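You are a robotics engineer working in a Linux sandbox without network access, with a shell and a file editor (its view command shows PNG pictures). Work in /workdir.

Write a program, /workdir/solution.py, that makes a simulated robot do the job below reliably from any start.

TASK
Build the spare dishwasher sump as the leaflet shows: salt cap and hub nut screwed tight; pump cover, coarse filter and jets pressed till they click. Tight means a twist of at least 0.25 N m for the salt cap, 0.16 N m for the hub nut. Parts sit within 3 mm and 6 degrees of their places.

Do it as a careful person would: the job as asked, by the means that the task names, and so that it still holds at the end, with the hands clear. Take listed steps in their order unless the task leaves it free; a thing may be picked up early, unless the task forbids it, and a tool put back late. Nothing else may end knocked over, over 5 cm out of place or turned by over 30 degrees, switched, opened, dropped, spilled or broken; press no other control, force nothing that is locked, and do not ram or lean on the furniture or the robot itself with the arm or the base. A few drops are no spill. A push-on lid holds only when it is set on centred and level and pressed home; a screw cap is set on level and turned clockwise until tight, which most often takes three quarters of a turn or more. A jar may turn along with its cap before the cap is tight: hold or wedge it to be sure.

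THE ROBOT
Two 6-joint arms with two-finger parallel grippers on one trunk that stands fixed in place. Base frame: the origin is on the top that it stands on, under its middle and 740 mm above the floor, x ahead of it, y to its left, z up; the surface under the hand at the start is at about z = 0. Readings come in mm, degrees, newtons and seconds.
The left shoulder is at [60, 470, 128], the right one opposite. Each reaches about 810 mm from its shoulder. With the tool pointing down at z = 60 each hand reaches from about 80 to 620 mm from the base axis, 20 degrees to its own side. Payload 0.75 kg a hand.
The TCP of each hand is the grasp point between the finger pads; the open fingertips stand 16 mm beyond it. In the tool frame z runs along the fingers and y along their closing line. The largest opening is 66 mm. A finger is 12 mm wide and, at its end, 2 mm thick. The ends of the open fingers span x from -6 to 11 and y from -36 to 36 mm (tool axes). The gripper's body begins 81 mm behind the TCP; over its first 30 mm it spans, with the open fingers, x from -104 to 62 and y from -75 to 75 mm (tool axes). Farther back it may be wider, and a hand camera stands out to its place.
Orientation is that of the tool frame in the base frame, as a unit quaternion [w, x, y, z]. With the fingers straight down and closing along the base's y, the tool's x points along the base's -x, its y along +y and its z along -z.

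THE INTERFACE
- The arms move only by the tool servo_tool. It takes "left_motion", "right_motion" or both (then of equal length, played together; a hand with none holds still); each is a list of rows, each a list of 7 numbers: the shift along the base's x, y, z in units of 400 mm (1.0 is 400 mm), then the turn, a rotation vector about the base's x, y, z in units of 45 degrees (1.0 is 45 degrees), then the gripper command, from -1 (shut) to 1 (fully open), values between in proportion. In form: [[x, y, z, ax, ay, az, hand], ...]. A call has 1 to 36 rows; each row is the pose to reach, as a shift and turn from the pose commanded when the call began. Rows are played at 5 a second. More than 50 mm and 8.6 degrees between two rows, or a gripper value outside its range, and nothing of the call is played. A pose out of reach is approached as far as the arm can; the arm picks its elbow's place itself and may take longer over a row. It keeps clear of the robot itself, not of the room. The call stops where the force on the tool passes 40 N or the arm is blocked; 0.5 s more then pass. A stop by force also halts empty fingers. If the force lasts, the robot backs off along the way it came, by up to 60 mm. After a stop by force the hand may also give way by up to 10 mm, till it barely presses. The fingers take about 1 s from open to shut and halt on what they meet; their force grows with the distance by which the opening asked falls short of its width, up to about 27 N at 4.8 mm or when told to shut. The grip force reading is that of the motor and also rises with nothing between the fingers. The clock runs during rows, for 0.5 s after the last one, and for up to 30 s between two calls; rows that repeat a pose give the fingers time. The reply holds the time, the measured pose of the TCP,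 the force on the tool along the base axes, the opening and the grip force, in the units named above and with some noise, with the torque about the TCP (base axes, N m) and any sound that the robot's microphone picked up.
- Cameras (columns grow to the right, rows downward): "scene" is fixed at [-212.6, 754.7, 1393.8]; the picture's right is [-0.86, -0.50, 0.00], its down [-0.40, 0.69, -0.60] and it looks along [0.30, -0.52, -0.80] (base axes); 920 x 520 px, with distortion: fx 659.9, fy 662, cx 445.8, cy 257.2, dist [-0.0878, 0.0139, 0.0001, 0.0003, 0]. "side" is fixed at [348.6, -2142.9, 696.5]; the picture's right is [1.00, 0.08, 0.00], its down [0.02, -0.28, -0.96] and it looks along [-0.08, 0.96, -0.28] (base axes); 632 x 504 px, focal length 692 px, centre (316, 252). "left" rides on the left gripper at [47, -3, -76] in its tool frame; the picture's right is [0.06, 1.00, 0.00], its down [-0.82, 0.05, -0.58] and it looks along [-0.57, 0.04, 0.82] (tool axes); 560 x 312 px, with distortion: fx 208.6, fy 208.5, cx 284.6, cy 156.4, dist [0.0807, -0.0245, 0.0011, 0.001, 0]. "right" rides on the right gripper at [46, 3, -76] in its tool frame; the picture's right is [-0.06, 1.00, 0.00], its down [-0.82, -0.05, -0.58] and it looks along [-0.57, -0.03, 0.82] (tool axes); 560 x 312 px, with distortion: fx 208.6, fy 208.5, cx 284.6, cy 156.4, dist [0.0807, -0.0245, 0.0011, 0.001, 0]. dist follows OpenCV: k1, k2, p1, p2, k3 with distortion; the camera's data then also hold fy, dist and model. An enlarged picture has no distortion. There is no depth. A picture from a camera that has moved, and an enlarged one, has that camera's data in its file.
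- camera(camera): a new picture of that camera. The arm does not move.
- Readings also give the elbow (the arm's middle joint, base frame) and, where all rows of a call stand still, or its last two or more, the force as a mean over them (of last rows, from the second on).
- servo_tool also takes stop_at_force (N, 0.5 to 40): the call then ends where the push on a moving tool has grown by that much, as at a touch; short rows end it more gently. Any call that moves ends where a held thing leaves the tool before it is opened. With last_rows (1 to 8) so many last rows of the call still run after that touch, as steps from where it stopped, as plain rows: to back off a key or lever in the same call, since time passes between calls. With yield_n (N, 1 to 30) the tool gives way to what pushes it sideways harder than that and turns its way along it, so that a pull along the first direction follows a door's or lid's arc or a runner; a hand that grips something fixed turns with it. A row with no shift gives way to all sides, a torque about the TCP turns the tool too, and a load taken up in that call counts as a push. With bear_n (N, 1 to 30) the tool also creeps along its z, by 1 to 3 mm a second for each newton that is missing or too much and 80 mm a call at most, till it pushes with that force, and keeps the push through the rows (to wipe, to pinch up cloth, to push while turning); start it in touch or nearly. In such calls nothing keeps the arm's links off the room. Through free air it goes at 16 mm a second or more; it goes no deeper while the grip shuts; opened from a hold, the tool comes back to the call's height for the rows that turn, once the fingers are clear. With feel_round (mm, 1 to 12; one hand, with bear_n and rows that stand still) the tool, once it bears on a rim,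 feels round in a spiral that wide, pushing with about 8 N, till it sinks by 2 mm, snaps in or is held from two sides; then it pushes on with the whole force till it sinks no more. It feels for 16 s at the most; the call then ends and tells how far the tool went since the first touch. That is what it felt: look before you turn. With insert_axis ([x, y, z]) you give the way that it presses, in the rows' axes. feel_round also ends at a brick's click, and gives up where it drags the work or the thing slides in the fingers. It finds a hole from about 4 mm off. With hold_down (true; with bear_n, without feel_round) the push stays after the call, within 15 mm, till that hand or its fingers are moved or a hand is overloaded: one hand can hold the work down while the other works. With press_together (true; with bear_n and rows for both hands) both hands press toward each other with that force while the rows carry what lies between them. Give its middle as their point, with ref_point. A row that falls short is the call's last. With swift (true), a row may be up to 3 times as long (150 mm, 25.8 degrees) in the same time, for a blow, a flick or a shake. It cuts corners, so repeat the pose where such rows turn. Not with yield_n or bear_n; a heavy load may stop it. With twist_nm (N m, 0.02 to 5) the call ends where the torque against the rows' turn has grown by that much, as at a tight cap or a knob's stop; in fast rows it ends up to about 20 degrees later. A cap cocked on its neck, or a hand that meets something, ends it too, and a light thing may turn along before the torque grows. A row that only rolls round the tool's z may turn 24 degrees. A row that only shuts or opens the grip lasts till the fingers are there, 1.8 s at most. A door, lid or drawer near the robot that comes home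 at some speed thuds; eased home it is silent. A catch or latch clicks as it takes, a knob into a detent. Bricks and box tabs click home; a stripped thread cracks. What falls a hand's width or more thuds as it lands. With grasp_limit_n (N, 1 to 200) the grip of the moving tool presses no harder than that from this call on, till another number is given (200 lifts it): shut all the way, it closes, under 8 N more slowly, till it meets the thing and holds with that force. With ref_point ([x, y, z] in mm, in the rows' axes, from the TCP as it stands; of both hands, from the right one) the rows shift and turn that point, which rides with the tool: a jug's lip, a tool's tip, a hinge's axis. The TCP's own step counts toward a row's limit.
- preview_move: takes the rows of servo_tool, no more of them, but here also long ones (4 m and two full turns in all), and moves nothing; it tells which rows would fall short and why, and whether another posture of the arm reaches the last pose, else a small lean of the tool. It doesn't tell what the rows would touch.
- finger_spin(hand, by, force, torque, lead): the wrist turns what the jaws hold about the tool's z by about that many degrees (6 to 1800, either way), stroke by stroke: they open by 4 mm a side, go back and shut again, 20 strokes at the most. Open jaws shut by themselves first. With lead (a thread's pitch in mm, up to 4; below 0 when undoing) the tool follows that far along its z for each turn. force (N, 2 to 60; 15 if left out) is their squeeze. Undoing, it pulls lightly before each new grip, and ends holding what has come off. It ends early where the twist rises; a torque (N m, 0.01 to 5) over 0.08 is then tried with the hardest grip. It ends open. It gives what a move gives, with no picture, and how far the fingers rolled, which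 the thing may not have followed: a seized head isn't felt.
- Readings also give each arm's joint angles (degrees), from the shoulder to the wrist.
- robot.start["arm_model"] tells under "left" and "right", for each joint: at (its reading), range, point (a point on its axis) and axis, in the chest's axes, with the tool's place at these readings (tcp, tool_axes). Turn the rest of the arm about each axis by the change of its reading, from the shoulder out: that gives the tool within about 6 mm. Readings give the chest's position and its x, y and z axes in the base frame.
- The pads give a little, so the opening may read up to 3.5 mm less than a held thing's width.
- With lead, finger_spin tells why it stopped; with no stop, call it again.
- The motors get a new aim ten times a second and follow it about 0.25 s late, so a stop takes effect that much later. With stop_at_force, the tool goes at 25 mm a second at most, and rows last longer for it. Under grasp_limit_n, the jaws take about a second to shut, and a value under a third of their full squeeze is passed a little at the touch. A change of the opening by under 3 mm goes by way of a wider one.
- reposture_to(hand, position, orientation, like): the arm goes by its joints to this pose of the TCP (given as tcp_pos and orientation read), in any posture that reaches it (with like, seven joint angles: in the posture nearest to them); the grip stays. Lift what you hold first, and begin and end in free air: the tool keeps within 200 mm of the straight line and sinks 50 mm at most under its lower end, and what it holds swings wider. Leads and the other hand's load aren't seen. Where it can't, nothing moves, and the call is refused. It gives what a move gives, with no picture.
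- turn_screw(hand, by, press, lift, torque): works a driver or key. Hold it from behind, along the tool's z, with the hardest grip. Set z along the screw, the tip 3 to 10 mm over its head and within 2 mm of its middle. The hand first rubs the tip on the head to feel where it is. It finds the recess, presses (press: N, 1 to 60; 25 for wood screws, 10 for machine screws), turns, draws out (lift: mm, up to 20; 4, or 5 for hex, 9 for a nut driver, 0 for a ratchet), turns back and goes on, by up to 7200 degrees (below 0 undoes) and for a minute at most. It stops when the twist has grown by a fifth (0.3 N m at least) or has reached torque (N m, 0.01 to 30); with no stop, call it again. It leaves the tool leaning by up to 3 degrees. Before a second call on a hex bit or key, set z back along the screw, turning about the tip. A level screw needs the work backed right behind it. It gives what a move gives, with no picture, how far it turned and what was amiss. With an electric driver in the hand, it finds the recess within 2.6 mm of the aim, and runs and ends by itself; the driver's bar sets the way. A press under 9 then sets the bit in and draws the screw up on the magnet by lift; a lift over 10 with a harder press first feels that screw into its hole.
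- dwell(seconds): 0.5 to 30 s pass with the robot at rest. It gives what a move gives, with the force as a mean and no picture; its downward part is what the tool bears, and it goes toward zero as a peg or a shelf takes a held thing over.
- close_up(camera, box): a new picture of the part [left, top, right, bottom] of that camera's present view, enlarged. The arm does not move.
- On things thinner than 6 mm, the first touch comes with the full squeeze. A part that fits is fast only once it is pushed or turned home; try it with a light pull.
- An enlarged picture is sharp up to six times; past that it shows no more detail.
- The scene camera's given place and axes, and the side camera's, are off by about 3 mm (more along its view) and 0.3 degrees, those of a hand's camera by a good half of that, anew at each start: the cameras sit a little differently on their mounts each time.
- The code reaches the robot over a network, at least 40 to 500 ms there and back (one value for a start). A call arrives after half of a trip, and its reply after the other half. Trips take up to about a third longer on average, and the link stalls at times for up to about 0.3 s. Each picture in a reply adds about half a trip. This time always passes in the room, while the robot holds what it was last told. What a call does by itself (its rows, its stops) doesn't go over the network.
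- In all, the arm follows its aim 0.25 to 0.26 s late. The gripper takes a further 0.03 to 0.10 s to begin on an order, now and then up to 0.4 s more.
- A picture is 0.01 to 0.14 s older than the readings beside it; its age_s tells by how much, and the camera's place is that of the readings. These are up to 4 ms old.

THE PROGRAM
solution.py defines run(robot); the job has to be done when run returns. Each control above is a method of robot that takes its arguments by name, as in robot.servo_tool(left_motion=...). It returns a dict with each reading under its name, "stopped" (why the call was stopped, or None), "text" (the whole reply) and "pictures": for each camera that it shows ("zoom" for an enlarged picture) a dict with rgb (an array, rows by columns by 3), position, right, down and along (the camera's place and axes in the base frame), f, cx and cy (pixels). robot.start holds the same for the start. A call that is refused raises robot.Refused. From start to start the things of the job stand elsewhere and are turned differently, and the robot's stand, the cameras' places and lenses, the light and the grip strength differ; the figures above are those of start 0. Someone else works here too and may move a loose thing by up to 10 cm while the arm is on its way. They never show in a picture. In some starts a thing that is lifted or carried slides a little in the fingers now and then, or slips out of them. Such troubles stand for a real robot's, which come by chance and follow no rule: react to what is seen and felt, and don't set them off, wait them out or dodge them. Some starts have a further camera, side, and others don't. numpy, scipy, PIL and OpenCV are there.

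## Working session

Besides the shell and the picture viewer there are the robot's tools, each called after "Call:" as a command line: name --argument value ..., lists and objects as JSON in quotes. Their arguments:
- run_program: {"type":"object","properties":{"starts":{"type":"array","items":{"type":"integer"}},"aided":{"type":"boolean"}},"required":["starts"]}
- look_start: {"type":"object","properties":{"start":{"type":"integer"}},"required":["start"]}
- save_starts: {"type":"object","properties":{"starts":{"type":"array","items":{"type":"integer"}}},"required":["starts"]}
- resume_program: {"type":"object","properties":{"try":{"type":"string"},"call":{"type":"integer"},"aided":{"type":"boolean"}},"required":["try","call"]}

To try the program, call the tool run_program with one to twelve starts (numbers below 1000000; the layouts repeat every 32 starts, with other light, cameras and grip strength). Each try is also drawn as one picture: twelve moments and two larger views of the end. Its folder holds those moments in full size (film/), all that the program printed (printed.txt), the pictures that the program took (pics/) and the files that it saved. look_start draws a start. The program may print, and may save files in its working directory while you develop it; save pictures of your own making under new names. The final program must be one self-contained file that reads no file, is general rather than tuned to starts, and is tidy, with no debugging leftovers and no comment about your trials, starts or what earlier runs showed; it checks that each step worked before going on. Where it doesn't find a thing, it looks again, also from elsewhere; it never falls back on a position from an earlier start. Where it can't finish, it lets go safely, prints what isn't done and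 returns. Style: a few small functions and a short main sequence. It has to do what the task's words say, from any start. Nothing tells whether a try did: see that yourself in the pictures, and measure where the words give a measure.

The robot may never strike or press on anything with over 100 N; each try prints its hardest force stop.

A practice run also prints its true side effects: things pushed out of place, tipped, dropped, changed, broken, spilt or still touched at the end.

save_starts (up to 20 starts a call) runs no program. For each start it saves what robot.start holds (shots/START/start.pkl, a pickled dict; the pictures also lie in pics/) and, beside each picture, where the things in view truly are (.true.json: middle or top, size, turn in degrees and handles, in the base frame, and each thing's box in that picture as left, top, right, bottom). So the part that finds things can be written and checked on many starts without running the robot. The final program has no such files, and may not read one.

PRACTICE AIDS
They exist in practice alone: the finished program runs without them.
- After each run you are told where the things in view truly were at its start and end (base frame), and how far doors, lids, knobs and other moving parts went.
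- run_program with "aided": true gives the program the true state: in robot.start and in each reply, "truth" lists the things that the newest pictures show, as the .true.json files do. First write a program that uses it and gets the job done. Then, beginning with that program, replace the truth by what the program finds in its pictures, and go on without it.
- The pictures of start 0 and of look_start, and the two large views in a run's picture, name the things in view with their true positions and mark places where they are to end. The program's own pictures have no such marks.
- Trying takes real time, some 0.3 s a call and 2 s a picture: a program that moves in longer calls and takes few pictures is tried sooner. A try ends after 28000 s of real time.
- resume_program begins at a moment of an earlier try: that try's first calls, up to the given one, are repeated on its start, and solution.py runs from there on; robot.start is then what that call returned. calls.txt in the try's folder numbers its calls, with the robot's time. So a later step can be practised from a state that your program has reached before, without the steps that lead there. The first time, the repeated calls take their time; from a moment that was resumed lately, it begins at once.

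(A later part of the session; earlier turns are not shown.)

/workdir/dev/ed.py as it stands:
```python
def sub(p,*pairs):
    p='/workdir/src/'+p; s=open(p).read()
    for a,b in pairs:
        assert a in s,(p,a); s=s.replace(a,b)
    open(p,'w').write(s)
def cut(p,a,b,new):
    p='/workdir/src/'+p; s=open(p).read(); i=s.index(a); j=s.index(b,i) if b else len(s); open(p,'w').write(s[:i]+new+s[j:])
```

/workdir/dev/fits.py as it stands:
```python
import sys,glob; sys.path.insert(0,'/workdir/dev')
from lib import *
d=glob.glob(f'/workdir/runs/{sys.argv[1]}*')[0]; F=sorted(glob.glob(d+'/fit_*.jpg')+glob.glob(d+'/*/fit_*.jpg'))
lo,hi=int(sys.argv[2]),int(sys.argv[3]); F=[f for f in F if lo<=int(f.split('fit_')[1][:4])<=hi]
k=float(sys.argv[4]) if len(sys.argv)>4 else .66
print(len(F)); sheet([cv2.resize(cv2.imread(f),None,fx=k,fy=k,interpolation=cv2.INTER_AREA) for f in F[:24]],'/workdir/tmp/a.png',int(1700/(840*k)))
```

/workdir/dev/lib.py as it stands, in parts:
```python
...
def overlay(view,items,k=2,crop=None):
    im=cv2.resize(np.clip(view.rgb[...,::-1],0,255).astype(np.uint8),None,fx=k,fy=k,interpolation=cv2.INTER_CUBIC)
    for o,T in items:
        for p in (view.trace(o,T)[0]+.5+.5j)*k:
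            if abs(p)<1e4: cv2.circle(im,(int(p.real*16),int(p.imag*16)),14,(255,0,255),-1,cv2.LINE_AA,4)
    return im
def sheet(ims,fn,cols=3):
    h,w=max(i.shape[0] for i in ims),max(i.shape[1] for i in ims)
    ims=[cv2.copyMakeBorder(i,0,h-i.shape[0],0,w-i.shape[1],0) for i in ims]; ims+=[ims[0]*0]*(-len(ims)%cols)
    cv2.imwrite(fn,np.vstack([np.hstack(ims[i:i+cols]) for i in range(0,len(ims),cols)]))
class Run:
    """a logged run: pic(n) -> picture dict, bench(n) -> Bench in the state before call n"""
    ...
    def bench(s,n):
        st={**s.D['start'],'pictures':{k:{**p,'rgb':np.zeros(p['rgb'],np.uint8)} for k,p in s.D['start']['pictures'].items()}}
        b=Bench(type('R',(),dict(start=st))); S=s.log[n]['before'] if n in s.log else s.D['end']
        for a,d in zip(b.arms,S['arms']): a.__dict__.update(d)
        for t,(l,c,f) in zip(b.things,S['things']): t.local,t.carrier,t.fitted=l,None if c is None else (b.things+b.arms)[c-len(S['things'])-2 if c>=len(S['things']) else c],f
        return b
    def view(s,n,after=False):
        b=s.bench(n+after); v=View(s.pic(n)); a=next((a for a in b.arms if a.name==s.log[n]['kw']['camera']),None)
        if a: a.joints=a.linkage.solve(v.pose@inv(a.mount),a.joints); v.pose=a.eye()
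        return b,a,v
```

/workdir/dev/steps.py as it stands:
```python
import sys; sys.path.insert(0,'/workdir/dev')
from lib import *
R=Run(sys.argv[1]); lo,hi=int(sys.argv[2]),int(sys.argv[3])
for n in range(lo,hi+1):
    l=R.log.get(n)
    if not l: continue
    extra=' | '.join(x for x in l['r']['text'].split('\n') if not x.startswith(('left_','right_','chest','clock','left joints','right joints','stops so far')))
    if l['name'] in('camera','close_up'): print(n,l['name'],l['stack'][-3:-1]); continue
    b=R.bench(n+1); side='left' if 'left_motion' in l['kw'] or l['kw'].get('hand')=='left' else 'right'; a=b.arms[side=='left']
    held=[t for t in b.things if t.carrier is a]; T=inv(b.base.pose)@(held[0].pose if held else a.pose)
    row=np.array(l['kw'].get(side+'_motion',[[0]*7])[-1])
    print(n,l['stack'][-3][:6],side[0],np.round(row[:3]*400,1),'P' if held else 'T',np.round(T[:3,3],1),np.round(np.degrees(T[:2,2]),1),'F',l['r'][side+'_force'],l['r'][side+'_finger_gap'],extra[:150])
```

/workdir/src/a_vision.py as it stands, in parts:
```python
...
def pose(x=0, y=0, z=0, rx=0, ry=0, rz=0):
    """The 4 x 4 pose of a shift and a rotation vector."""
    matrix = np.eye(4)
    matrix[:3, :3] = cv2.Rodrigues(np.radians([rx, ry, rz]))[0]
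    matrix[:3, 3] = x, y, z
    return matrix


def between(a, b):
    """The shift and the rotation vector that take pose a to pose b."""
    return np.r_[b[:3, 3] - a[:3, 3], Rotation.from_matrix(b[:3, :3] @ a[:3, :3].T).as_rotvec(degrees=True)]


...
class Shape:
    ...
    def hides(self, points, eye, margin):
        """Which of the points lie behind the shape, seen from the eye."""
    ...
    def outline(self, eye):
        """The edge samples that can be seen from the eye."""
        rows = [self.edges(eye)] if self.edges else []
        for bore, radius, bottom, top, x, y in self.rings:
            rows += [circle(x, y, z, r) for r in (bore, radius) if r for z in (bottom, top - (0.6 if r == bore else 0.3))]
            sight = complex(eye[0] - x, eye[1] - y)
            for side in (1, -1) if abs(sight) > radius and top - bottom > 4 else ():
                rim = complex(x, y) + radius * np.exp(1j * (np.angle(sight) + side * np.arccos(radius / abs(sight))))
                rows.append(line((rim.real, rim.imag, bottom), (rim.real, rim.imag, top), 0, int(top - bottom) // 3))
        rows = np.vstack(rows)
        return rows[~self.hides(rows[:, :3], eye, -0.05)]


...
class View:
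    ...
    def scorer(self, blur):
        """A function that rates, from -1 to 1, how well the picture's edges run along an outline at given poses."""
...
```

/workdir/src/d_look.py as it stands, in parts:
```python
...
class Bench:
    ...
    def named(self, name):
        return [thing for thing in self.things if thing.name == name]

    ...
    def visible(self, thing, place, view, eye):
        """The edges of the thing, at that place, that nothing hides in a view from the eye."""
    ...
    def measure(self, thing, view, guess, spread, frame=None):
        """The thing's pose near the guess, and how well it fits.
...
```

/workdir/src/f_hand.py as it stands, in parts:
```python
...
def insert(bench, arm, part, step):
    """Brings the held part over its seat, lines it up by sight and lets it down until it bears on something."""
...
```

View /workdir/runs/015_start12/film.png

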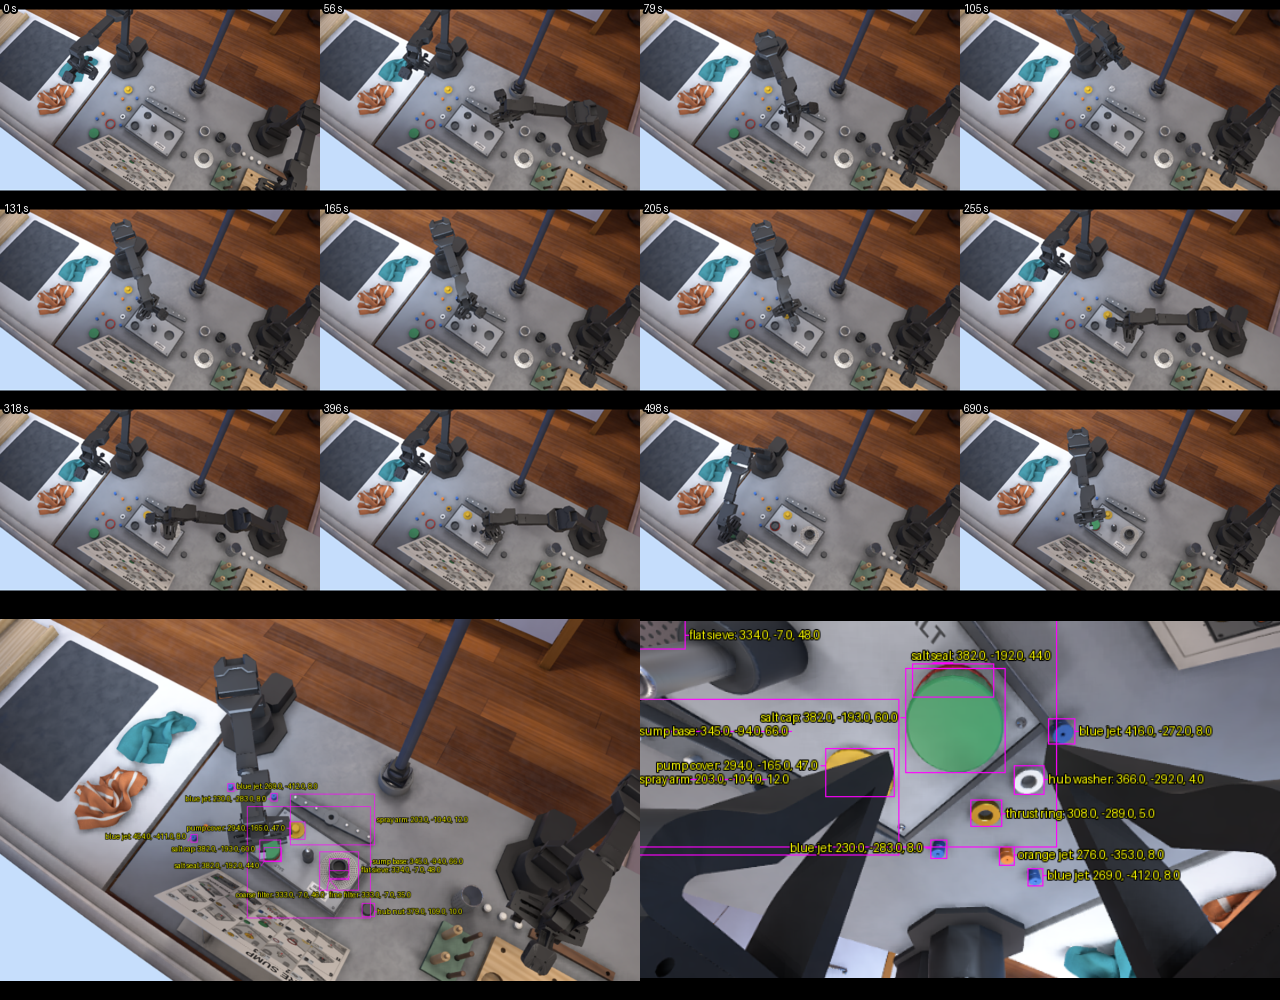

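```bash
cd /workdir && python dev/steps.py 015 338 358; python - <<'E'
import sys; sys.path.insert(0,'dev')
from lib import *
R=Run('015')
for n in (351,352,353): print(R.log[n]['r']['text']); print({k:v for k,v in R.log[n]['r'].items() if not k.startswith(('left','right','chest','text'))})
E
sed -n '345,360p' runs/015_start12/calls.txt | cut -c1-150; ls -la --time-style=full-iso runs/015_start12/pics | sed -n '1,200p' | awk '{print $7,$9}' | grep png | cut -c1-8,19- | tr '\n' ' '
```

```text
338 travel r [-148.8  176.8   -1.8] P [ 45.2 -93.5 165.9] [-1.1  2.5] F [5.6, 4.3, -2.4] 53.8 
339 travel r [ -0.9  -2.3 -81.7] P [ 43.  -96.8  96.6] [-0.8 -0.9] F [1.5, 1.9, 4.3] 53.8 
340 camera ['look_at_seat', 'shoot']
341 close_up ['look_at_seat', 'shoot']
342 lower r [ 1.4  2.5 -8.8] P [ 41.8 -97.   83.4] [-0.1  0.2] F [-6.0, -4.7, 0.2] 53.8 
343 lower r [ 2.4  1.7 -9. ] P [ 44.2 -94.6  74.9] [-0.1  0.2] F [-3.5, -3.1, 0.9] 53.8 
344 lower r [-0.1 -0.5 -8.9] P [ 45.8 -93.   68.3] [ 0.  -0.1] F [0.8, 1.7, 3.1] 53.8 
345 lower r [-1.9 -1.8 -2.3] P [ 44.5 -95.3  63.6] [0.3 0.1] F [2.9, 2.7, 4.1] 53.8 
346 lower r [-0.5  0.3 -0. ] P [ 44. -96.  62.] [0.3 0.2] F [2.1, 1.3, 2.1] 53.8 
347 lower r [ 0. -0. -3.] P [ 44.  -95.7  59.4] [ 0. -0.] F [3.3, 3.7, 2.8] 53.8 
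348 lower r [ 0. -0. -3.] P [ 44.7 -95.2  58.6] [-0.1 -0.2] F [2.4, 1.8, 4.3] 53.8 
349 lower r [ 0. -0. -3.] P [ 44.1 -94.9  56.1] [-0.2 -0.3] F [3.2, 1.7, 7.8] 53.8 
350 lower r [ 0. -0. -3.] P [ 44.1 -94.9  56.1] [-0.2 -0.3] F [-0.6, -1.1, 12.4] 53.8 
351 test r [0 0 0] P [ 45.1 -94.6  56.8] [0.2 0.8] F [-6.3, -4.6, -0.3] 65.9 fingers rolled: 360.0 | strokes: 4
352 test r [0 0 0] P [ 40.2 -95.2  39.4] [1.  0.8] F [7.7, 5.9, 0.3] 65.9 fingers rolled: 262.0 | strokes: 5
353 test r [0 0 0] P [ 49.1 -99.2  63.9] [1.6 0.5] F [-4.2, -2.8, -2.0] 65.9 stopped: the force on the tool changed by as much as was asked; the commanded pose is now the measured one | fingers rolled: 181.0 | strokes: 3
354 test r [0 0 0] T [  48.1 -100.7   86.5] [-1.9 -0.4] F [-1.1, -2.0, 0.3] 0.3 fingers rolled: 0.0 | strokes: 0 | stopped: the jaws are shut, and hold nothing
355 let_go r [0. 0. 0.] T [  48.3 -100.8   87. ] [-2.  -0.5] F [-2.5, -1.6, 0.6] 64.9 
356 let_go r [-0.   0.1 50. ] T [  48.  -101.   125.4] [-3.1 -1.3] F [1.4, 0.6, -5.9] 64.9 
357 close_up ['do', 'shoot']
358 pick r [0. 0. 0.] T [  48.3 -100.7  126.8] [-2.9 -1.2] F [1.1, 1.6, -5.5] 64.9 
clock: 566.6
left_tcp_pos: [294.0, 414.3, 271.5]
left_orientation: [0.007, -0.013, 1.0, 0.012]
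left_force: [0.8, -0.3, 0.7]
left_mean force: [0.32, 0.08, 0.07]
left_torque: [-0.01, 0.0, 0.01]
left_finger_gap: 49.0
left_gripper_force: 0.1
left_joint angles: [14.7, -22.1, 0.0, 103.9, -1.6, 97.9, 15.9]
left_elbow: [4.9, 481.5, 428.0]
right_tcp_pos: [388.4, -193.9, 79.1]
right_orientation: [-0.025, -0.275, 0.961, -0.003]
right_force: [-6.3, -4.6, -0.3]
right_mean force: [-5.19, -4.11, 0.26]
right_torque: [0.15, -0.24, 0.06]
right_finger_gap: 65.9
right_gripper_force: 0.0
right_joint angles: [39.7, 20.2, 0.0, 91.4, 0.8, 71.2, 7.5]
right_elbow: [181.9, -368.5, 390.1]
chest position: [-0.1, -0.2, 128.0]
chest axes: [[1.0, 0.0, 0.0], [0.0, 1.0, 0.0], [0.0, 0.0, 1.0]]
fingers rolled: 360.0
strokes: 4
{'stopped': None, 'clock': 566.6, 'fingers rolled': 360.0, 'strokes': 4}
clock: 627.7
left_tcp_pos: [294.0, 414.3, 271.5]
left_orientation: [0.007, -0.013, 1.0, 0.012]
left_force: [-0.1, -0.3, -0.7]
left_mean force: [-0.15, -0.03, -0.12]
left_torque: [-0.01, -0.02, 0.02]
left_finger_gap: 49.0
left_gripper_force: 0.1
left_joint angles: [14.7, -22.1, 0.0, 103.9, -1.6, 97.9, 15.9]
left_elbow: [4.9, 481.5, 428.0]
right_tcp_pos: [382.5, -196.3, 61.9]
right_orientation: [-0.015, 0.823, 0.568, -0.027]
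right_force: [7.7, 5.9, 0.3]
right_mean force: [8.03, 6.2, 0.69]
right_torque: [-0.22, 0.21, 0.05]
right_finger_gap: 65.9
right_gripper_force: 0.1
right_joint angles: [39.4, 20.6, 0.0, 94.4, 2.1, 68.0, 149.2]
right_elbow: [185.4, -367.3, 386.8]
chest position: [-0.1, -0.2, 128.0]
chest axes: [[1.0, 0.0, 0.0], [0.0, 1.0, 0.0], [0.0, 0.0, 1.0]]
fingers rolled: 262.0
strokes: 5
{'stopped': None, 'clock': 627.7, 'fingers rolled': 262.0, 'strokes': 5}
clock: 678.2
left_tcp_pos: [294.0, 414.3, 271.5]
left_orientation: [0.007, -0.013, 1.0, 0.012]
left_force: [0.6, 0.2, 0.3]
left_torque: [-0.02, 0.0, -0.01]
left_finger_gap: 49.0
left_gripper_force: 0.0
left_joint angles: [14.7, -22.1, 0.0, 103.9, -1.6, 97.9, 16.0]
left_elbow: [4.9, 481.5, 428.0]
right_tcp_pos: [390.6, -200.6, 86.4]
right_orientation: [-0.013, 0.935, 0.354, -0.032]
right_force: [-4.2, -2.8, -2.0]
right_torque: [0.17, -0.17, -0.01]
right_finger_gap: 65.9
right_gripper_force: 0.1
right_joint angles: [38.0, 19.5, 0.0, 91.1, 2.6, 72.5, 175.7]
right_elbow: [181.8, -376.4, 390.8]
chest position: [-0.1, -0.2, 128.0]
chest axes: [[1.0, 0.0, 0.0], [0.0, 1.0, 0.0], [0.0, 0.0, 1.0]]
stopped: the force on the tool changed by as much as was asked; the commanded pose is now the measured one
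fingers rolled: 181.0
strokes: 3
{'stopped': 'the force on the tool changed by as much as was asked; the commanded pose is now the measured one', 'clock': 678.2, 'fingers rolled': 181.0, 'strokes': 3}
345 513.6 s servo_tool
346 514.7 s servo_tool
347 515.9 s servo_tool
348 517.0 s servo_tool
349 518.2 s servo_tool
350 519.3 s servo_tool
351 566.6 s finger_spin
352 627.7 s finger_spin
353 678.2 s finger_spin
354 682.5 s finger_spin
355 684.4 s servo_tool
356 686.5 s servo_tool
357 686.8 s close_up
358 689.8 s servo_tool
00:00:00 057_zoom.png 00:00:00 078_right.png 00:00:00 079_zoom.png 00:00:00 107_zoom.png 00:00:00 112_zoom.png 00:00:00 136_right.png 00:00:00 137_zoom.png 00:00:00 151_zoom.png 00:00:00 159_zoom.png 00:00:00 184_left.png 00:00:00 185_zoom.png 00:00:00 207_zoom.png 00:00:00 213_zoom.png 00:00:00 238_left.png 00:00:00 239_zoom.png 00:00:00 266_zoom.png 00:00:00 272_zoom.png 00:00:00 289_left.png 00:00:00 290_zoom.png 00:00:00 313_zoom.png 00:00:00 321_zoom.png 00:00:00 335_right.png 00:00:00 336_zoom.png 00:00:00 357_zoom.png 00:00:00 362_zoom.png 00:00:00 381_right.png 00:00:00 382_zoom.png 00:00:00 401_zoom.png 
```

```bash
cd /workdir && python dev/fits.py 015 41 280 0.5; python dev/steps.py 015 44 84 | cut -c1-130
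```

```text
30
44 close_up ['pick', 'shoot']
45 pick r [0. 0. 0.] T [-208.3 -157.4   92.1] [0.2 0.5] F [1.3, 3.1, 2.8] 28.9 
46 pick r [  1.3  -1.5 -33. ] T [-207.1 -157.8   60.6] [0.1 0.2] F [0.4, 0.3, 4.7] 28.9 
47 lower r [-0.1 -1.  -9. ] T [-207.6 -158.9   52.2] [ 0.  -0.1] F [0.4, 1.2, 4.7] 28.9 
48 lower r [ 0.5 -0.  -8.3] T [-207.6 -158.1   44.3] [-0.3  0. ] F [-0.4, 1.5, 4.4] 28.9 
49 lower r [ 0.4 -0.8 -0.4] T [-206.6 -158.3   43.4] [-0.  0.] F [0.1, 1.4, 4.5] 28.9 
50 lower r [-0.7 -0.5 -0. ] T [-206.6 -159.3   42.5] [-0.  -0.1] F [1.5, 2.9, 2.4] 28.9 
51 lower r [-0.6  0.5 -0. ] T [-206.9 -159.9   42. ] [-0.  -0.3] F [0.6, 2.9, 2.1] 28.9 
52 lower r [-0.2  1.1 -0. ] T [-208.3 -158.4   41.4] [0.3 0.2] F [1.7, 3.3, 2.2] 28.9 
53 lower r [ 0.9 -0.4  0. ] T [-207.  -158.7   41.5] [-0.1  0.3] F [0.7, 1.3, 0.8] 28.9 
54 lower r [-0.2 -0.2 -2.5] T [-207.  -159.3   39.9] [-0.1 -0.1] F [0.4, -0.7, 2.9] 28.9 
55 lower r [ 0. -0. -3.] T [-206.7 -158.3   38.1] [-0.  0.] F [1.1, 1.5, 4.6] 28.9 
56 lower r [ 0. -0. -3.] T [-206.5 -157.8   34.5] [-0.  0.] F [0.3, 2.4, 3.9] 28.9 
57 pick r [0. 0. 0.] P [-207.3 -161.7   -0. ] [-0. -0.] F [0.5, -0.5, 5.3] 13.9 
58 pick r [-0.4  0.1 35. ] P [-209.2 -167.9   28.6] [0.4 1.2] F [0.6, 0.4, -7.1] 13.9 
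59 travel r [-0.4  0.  38.5] P [-209.4 -168.    67.3] [0.3 1.3] F [0.5, 0.6, -6.5] 13.9 
60 travel r [168.3  81.4  -0.2] P [-46.3 -72.   70. ] [ 0.5 -1. ] F [-5.8, -8.8, -2.1] 13.9 
61 travel r [ -0.1  -2.5 -18.1] P [-43.4 -72.6  56.1] [-0.2 -0.3] F [1.6, 1.6, 4.2] 13.9 
62 camera ['look_at_seat', 'shoot']
63 close_up ['look_at_seat', 'shoot']
64 lower r [-2.8 -5.  -9.1] P [-48.4 -74.9  33.1] [0.7 1.1] F [8.6, 8.2, -2.0] 13.9 
65 lower r [ 1.9 -0.9 -0.1] P [-46.4 -74.7  33.2] [-0.1 -0.1] F [7.4, 9.2, -0.8] 13.9 
66 lower r [ 0.4 -0.3 -2.5] P [-46.3 -75.6  31.5] [-0.1 -0.1] F [6.7, 7.3, -2.1] 13.9 
67 lower r [0.4 0.6 0. ] P [-46.2 -75.8  31.6] [-0.1 -0.1] F [4.2, 4.3, -1.0] 13.9 
68 lower r [0.3 0.8 0. ] P [-46.2 -75.8  31.7] [-0.1 -0.1] F [2.4, 3.3, -2.7] 13.9 
69 lower r [0.3 0.8 0. ] P [-46.3 -75.9  32.7] [-0.1 -0.1] F [-5.1, -4.6, -3.3] 13.9 
70 lower r [0.4 1.  0. ] P [-45.5 -74.9  33.7] [-0.1 -0.1] F [-5.4, -6.1, -2.1] 13.9 
71 lower r [-0.4  0.  -2.5] P [-46.  -74.5  32.6] [ 0.  -0.1] F [-5.4, -5.8, -1.7] 13.9 
72 lower r [-0.1 -0.5 -2.5] P [-45.9 -74.4  31.2] [ 0.2 -0.1] F [-3.4, -3.5, 2.0] 13.9 
73 lower r [-0.3 -0.6 -0. ] P [-45.3 -74.8  31.2] [-0.1  0.1] F [-0.4, -1.4, 2.4] 13.9 
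74 lower r [-0.7 -0.3  0. ] P [-45.4 -74.8  31.1] [-0.1  0.1] F [2.1, 2.0, 2.0] 13.9 
75 lower r [-0.6 -0.3  0. ] P [-45.8 -74.9  30.1] [ 0.1 -0. ] F [5.1, 5.4, 2.1] 13.9 
76 lower r [-0.3 -0.1 -2.5] P [-45.7 -74.8  29.4] [-0.1 -0.1] F [3.3, 4.9, 2.1] 13.9 
77 lower r [ 0. -0. -3.] P [-45.9 -74.9  27.2] [-0.3 -0.3] F [1.4, 2.5, 3.2] 13.9 
78 lower r [ 0. -0. -3.] P [-45.4 -74.1  26.4] [-0.4 -0.6] F [0.7, 0.2, 4.4] 13.9 
79 lower r [ 0. -0. -3.] P [-45.5 -74.   22.7] [-0.4 -0.6] F [1.4, 1.1, 4.7] 13.9 
80 lower r [ 0. -0. -3.] P [-46.  -73.5  19.6] [-0.3 -0.6] F [0.9, 1.9, 3.9] 13.9 
81 lower r [ 0. -0. -3.] P [-46.3 -73.3  17.4] [-0.3 -0.6] F [1.5, 1.7, 4.6] 13.9 
82 lower r [ 0. -0. -3.] P [-46.1 -73.3  13.8] [-0.3 -0.6] F [1.1, 2.1, 5.0] 13.9 
83 lower r [ 0. -0. -3.] P [-46.6 -73.1  11.3] [-0.3 -0.6] F [1.1, 1.0, 6.4] 13.9 
84 lower r [ 0. -0. -3.] T [-46.8 -72.6  47.9] [0.3 4.8] F [-1.1, 0.4, 9.4] 13.9 
```

View /workdir/tmp/a.png

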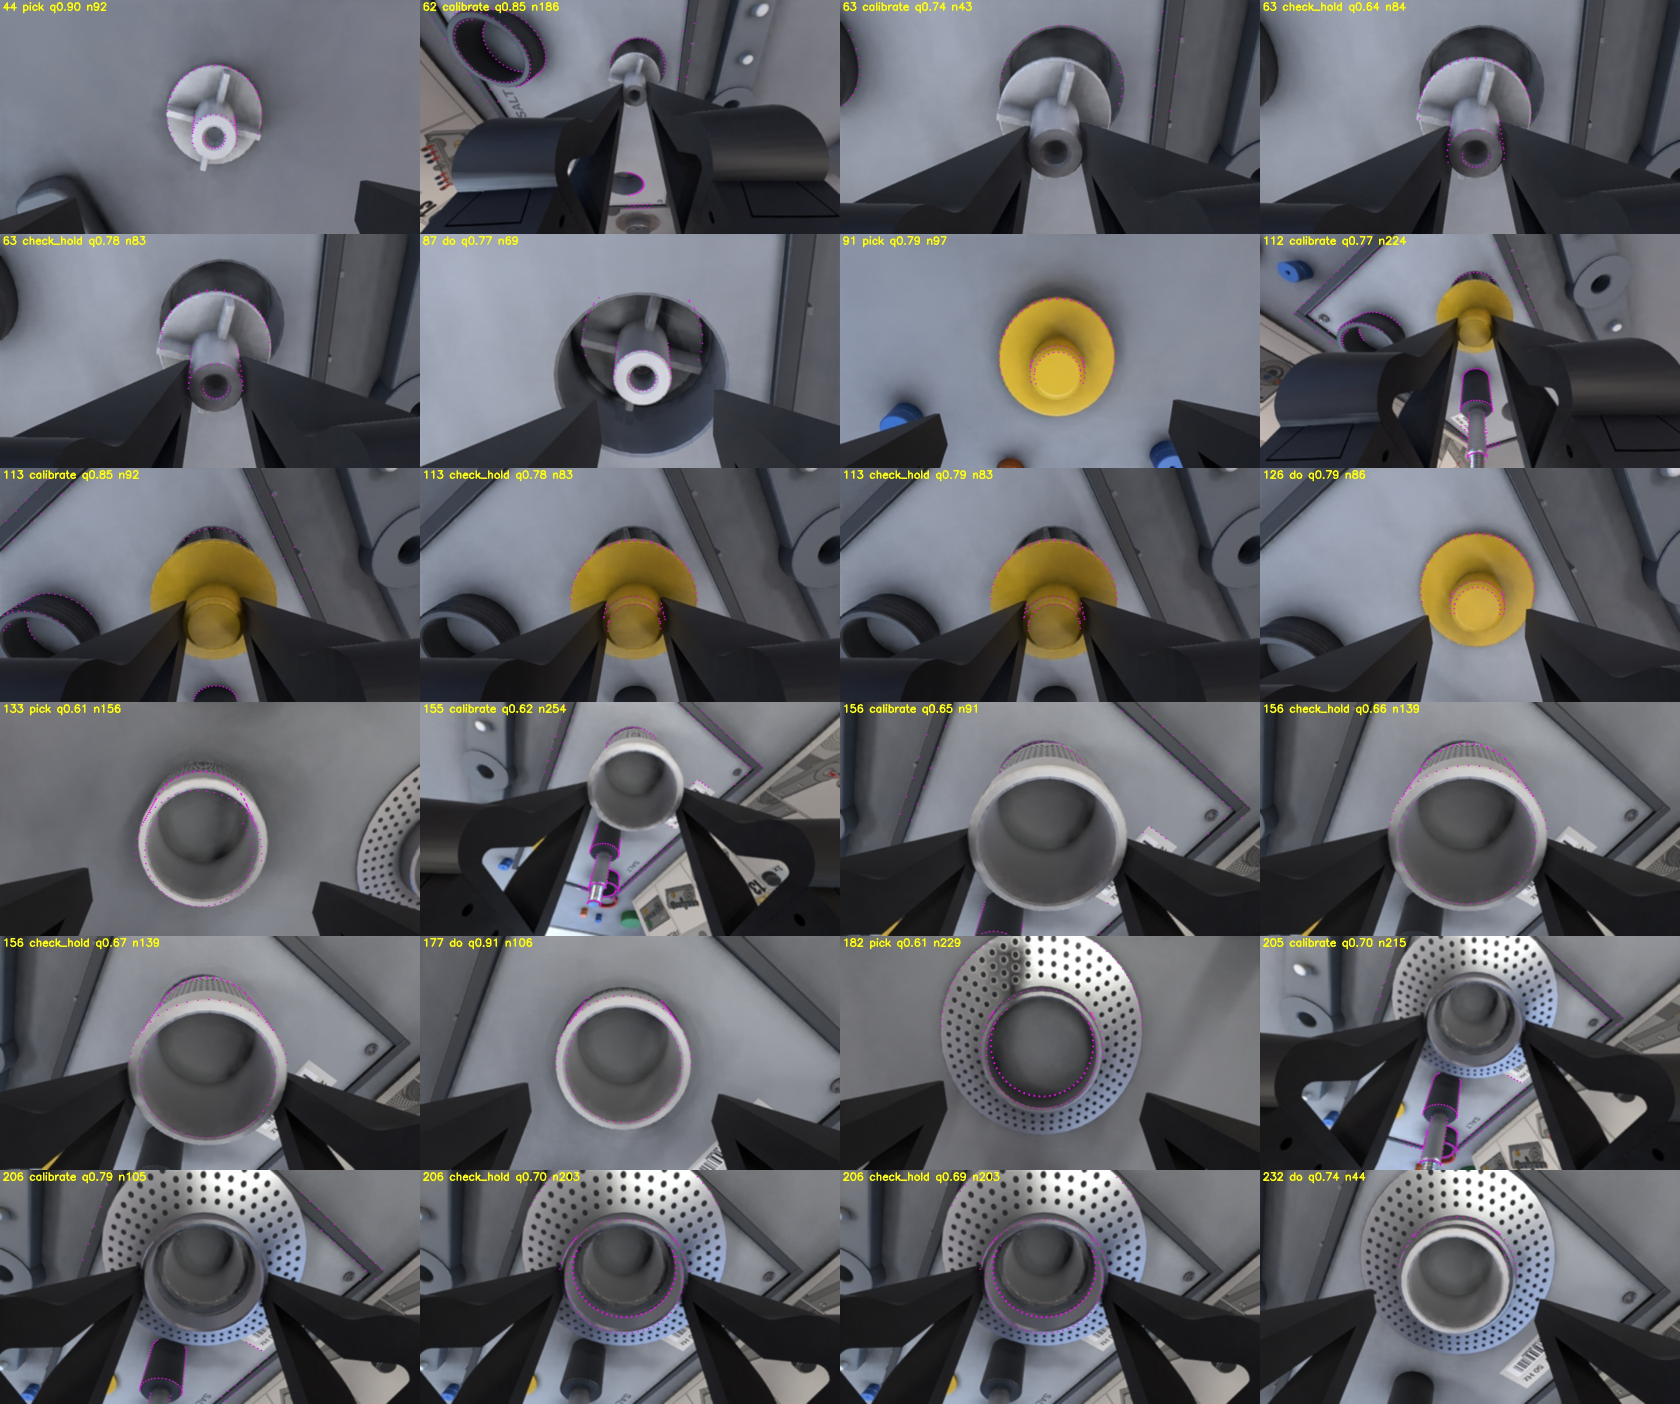

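```bash
cd /workdir && cat > tmp/dbg.py <<'E'
import sys; sys.path.insert(0,'/workdir/dev')
from lib import *
R=Run('015')
for f in R.D['fits']:
    if f['who']=='pick': print(f['n'],f['z'],round(f['q'],2))
b,a,v=R.view(133); part=b.named('fine filter')[0]
o=b.visible(part,part.pose,v,v.pose); scale=v.focal[0]/norm((inv(v.pose)@part.pose)[:3,3]); print(scale)
for blur in (np.clip(.7*scale,1.5,5),1.0):
    s=v.scorer(blur); g=np.arange(-12,12.1,.5)
    S=np.array([s(o,np.array([inv(v.pose)@part.pose@pose(x,y) for y in g])) for x in g])
    from scipy.ndimage import maximum_filter
    pk=np.argwhere((S==maximum_filter(S,3))&(S>.3)); print(blur,sorted([(round(float(S[i,j]),2),g[i],g[j]) for i,j in pk])[::-1][:5])
ims=[]
for x in (0,): 
    P,q=b.measure(part,v,part.pose,(4,4,.5,0,0,0)); print(between(part.pose,P),q); ims.append(overlay(v,[(b.visible(part,P,v,v.pose),inv(v.pose)@P)],2.5))
sheet(ims,'tmp/a.png',1)
E
python tmp/dbg.py
```

```text
44 [ 0.11 -0.28 -0.32] 0.9
91 [ 0.15  0.04 -0.22] 0.79
133 [ 1.78 -0.32 -0.51] 0.61
182 [ 0.67  0.02 -2.65] 0.61
237 [0.24 1.05 1.02] 0.62
283 [-0.18 -0.23 -1.69] 0.9
322 [ 0.34  0.22 -0.09] 0.6
2.376312000683676
1.6634184004785733 [(0.78, np.float64(7.0), np.float64(-1.0)), (0.77, np.float64(7.0), np.float64(2.0)), (0.75, np.float64(4.0), np.float64(0.0)), (0.74, np.float64(3.0), np.float64(0.0)), (0.68, np.float64(5.0), np.float64(-1.0))]
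1.0 [(0.7, np.float64(3.0), np.float64(0.5)), (0.61, np.float64(7.0), np.float64(2.5)), (0.61, np.float64(7.0), np.float64(-1.0)), (0.54, np.float64(9.5), np.float64(1.0)), (0.44, np.float64(10.5), np.float64(-3.5))]
[ 2.47 -6.82 -0.25  0.    0.   -0.  ] 0.6105334276811293
```

View /workdir/tmp/a.png

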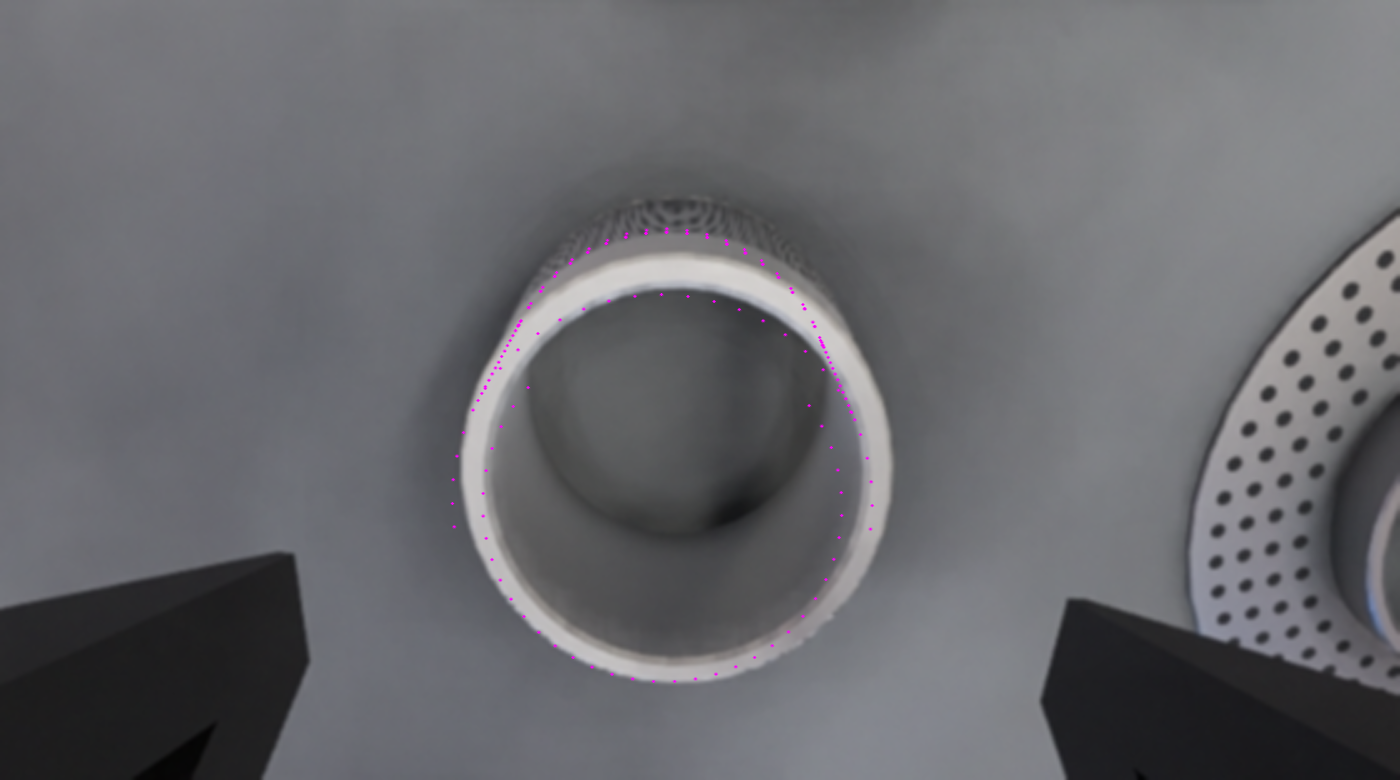

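```bash
cd /workdir && python - <<'E'
import sys; sys.path.insert(0,'dev')
from ed import *
sub('a_vision.py',("return rows[~self.hides(rows[:, :3], eye, -0.05)]","return rows[~self.hides(rows[:, :3] + [0, 0, 0.7], eye, -0.05)]"))
E
cat > dev/refit.py <<'E'
"""refit.py RUN who : re-fit pick / hold pictures with the present code"""
import sys; sys.path.insert(0,'/workdir/dev')
from lib import *
R=Run(sys.argv[1]); ims=[]; done=set()
for f in R.D['fits']:
    if f['who']!=sys.argv[2] or f['n'] in done: continue
    done.add(f['n'])
    if len(sys.argv)>3 and not int(sys.argv[3])<=f['n']<=int(sys.argv[4]): continue
    b,a,v=R.view(f['n'],f['who']!='pick')
    if f['who']=='pick':
        part=min((t for t in b.things if t.pose is not None),key=lambda t:norm((inv(v.pose)@t.pose-f['T0'])[:3,3]))
        P,q=b.measure(part,v,part.pose,(4,4,.5,0,0,0 if part.round else 2)); print(f['n'],part.name,between(part.pose,P),round(q,2),'was',round(f['q'],2))
    else:
        b0=R.bench(f['n']); part=next(t for t,t0 in zip(b.things,b0.things) if t0.carrier in b0.arms); part.local=b0.things[b.things.index(part)].local
        print(f['n'],part.name,end=' ')
        for sp in ((1.5, 0.4, 1, 0.4, 1, 0.4), (4, 0.5, 4, 0.5, 6, 1)):
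            P,q=b.measure(part,v,part.pose,sp,a.pose); print(between(part.local,inv(a.pose)@P),round(q,2),end=' ')
        print()
    ims.append(overlay(v,[(b.visible(part,P,v,v.pose),inv(v.pose)@P)],1.5)[:,150:690])
sheet(ims,'/workdir/tmp/a.png',3)
E
python dev/refit.py 015 pick; cp tmp/a.png tmp/b.png;  python dev/refit.py 015 check_hold
```

```text
44 pump impeller [1.17 0.17 0.22 0.   0.   0.  ] 0.86 was 0.9
91 pump cover [ 0.34  0.45 -1.16  0.    0.    0.  ] 0.75 was 0.79
133 fine filter [ 1.63 -2.16  1.14  0.    0.   -0.  ] 0.71 was 0.61
182 flat sieve [ 0.7  -2.58 -0.89  0.    0.    0.  ] 0.64 was 0.61
237 coarse filter [ 3.15 -2.9   0.92  0.    0.    0.  ] 0.63 was 0.62
283 salt seal [-0.9  -0.73 -1.11  0.    0.    0.  ] 0.91 was 0.9
322 salt cap [-0.82  1.3  -0.88  0.    0.    0.  ] 0.63 was 0.6
63 pump impeller [-0.18 -0.08  0.47 -0.11  0.17 -0.01] 0.7 [-0.06 -0.15  2.22  0.11  3.21 -0.03] 0.73 
113 pump cover [ 0.09 -0.12  1.03 -0.07  0.78 -0.01] 0.68 [ 0.41 -0.15  1.31 -0.03  1.9  -0.03] 0.7 
156 fine filter [ 4.2   0.16 -0.99  0.29 -0.04  0.02] 0.63 [ 4.21  0.15 -1.01  0.29 -0.02  0.07] 0.63 
206 flat sieve [-0.89  0.22 -0.68  0.09 -0.35  0.01] 0.6 [-0.94  0.2  -0.63  0.16 -0.46  0.06] 0.6 
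254 coarse filter [-2.25  0.01 -0.43  0.05 -0.24  0.  ] 0.55 [-6.92  0.41  0.49 -0.36 -4.35 -0.05] 0.53 
297 salt seal [-0.51 -0.14  1.09 -0.11 -0.24 -0.01] 0.87 [-0.55 -0.14  1.2  -0.03 -0.75 -0.03] 0.87 
341 salt cap [ 0.23 -0.01  0.76 -0.14 -0.19 -0.  ] 0.72 [-0.2   0.02  1.12 -0.03 -5.67 -0.  ] 0.65 
```

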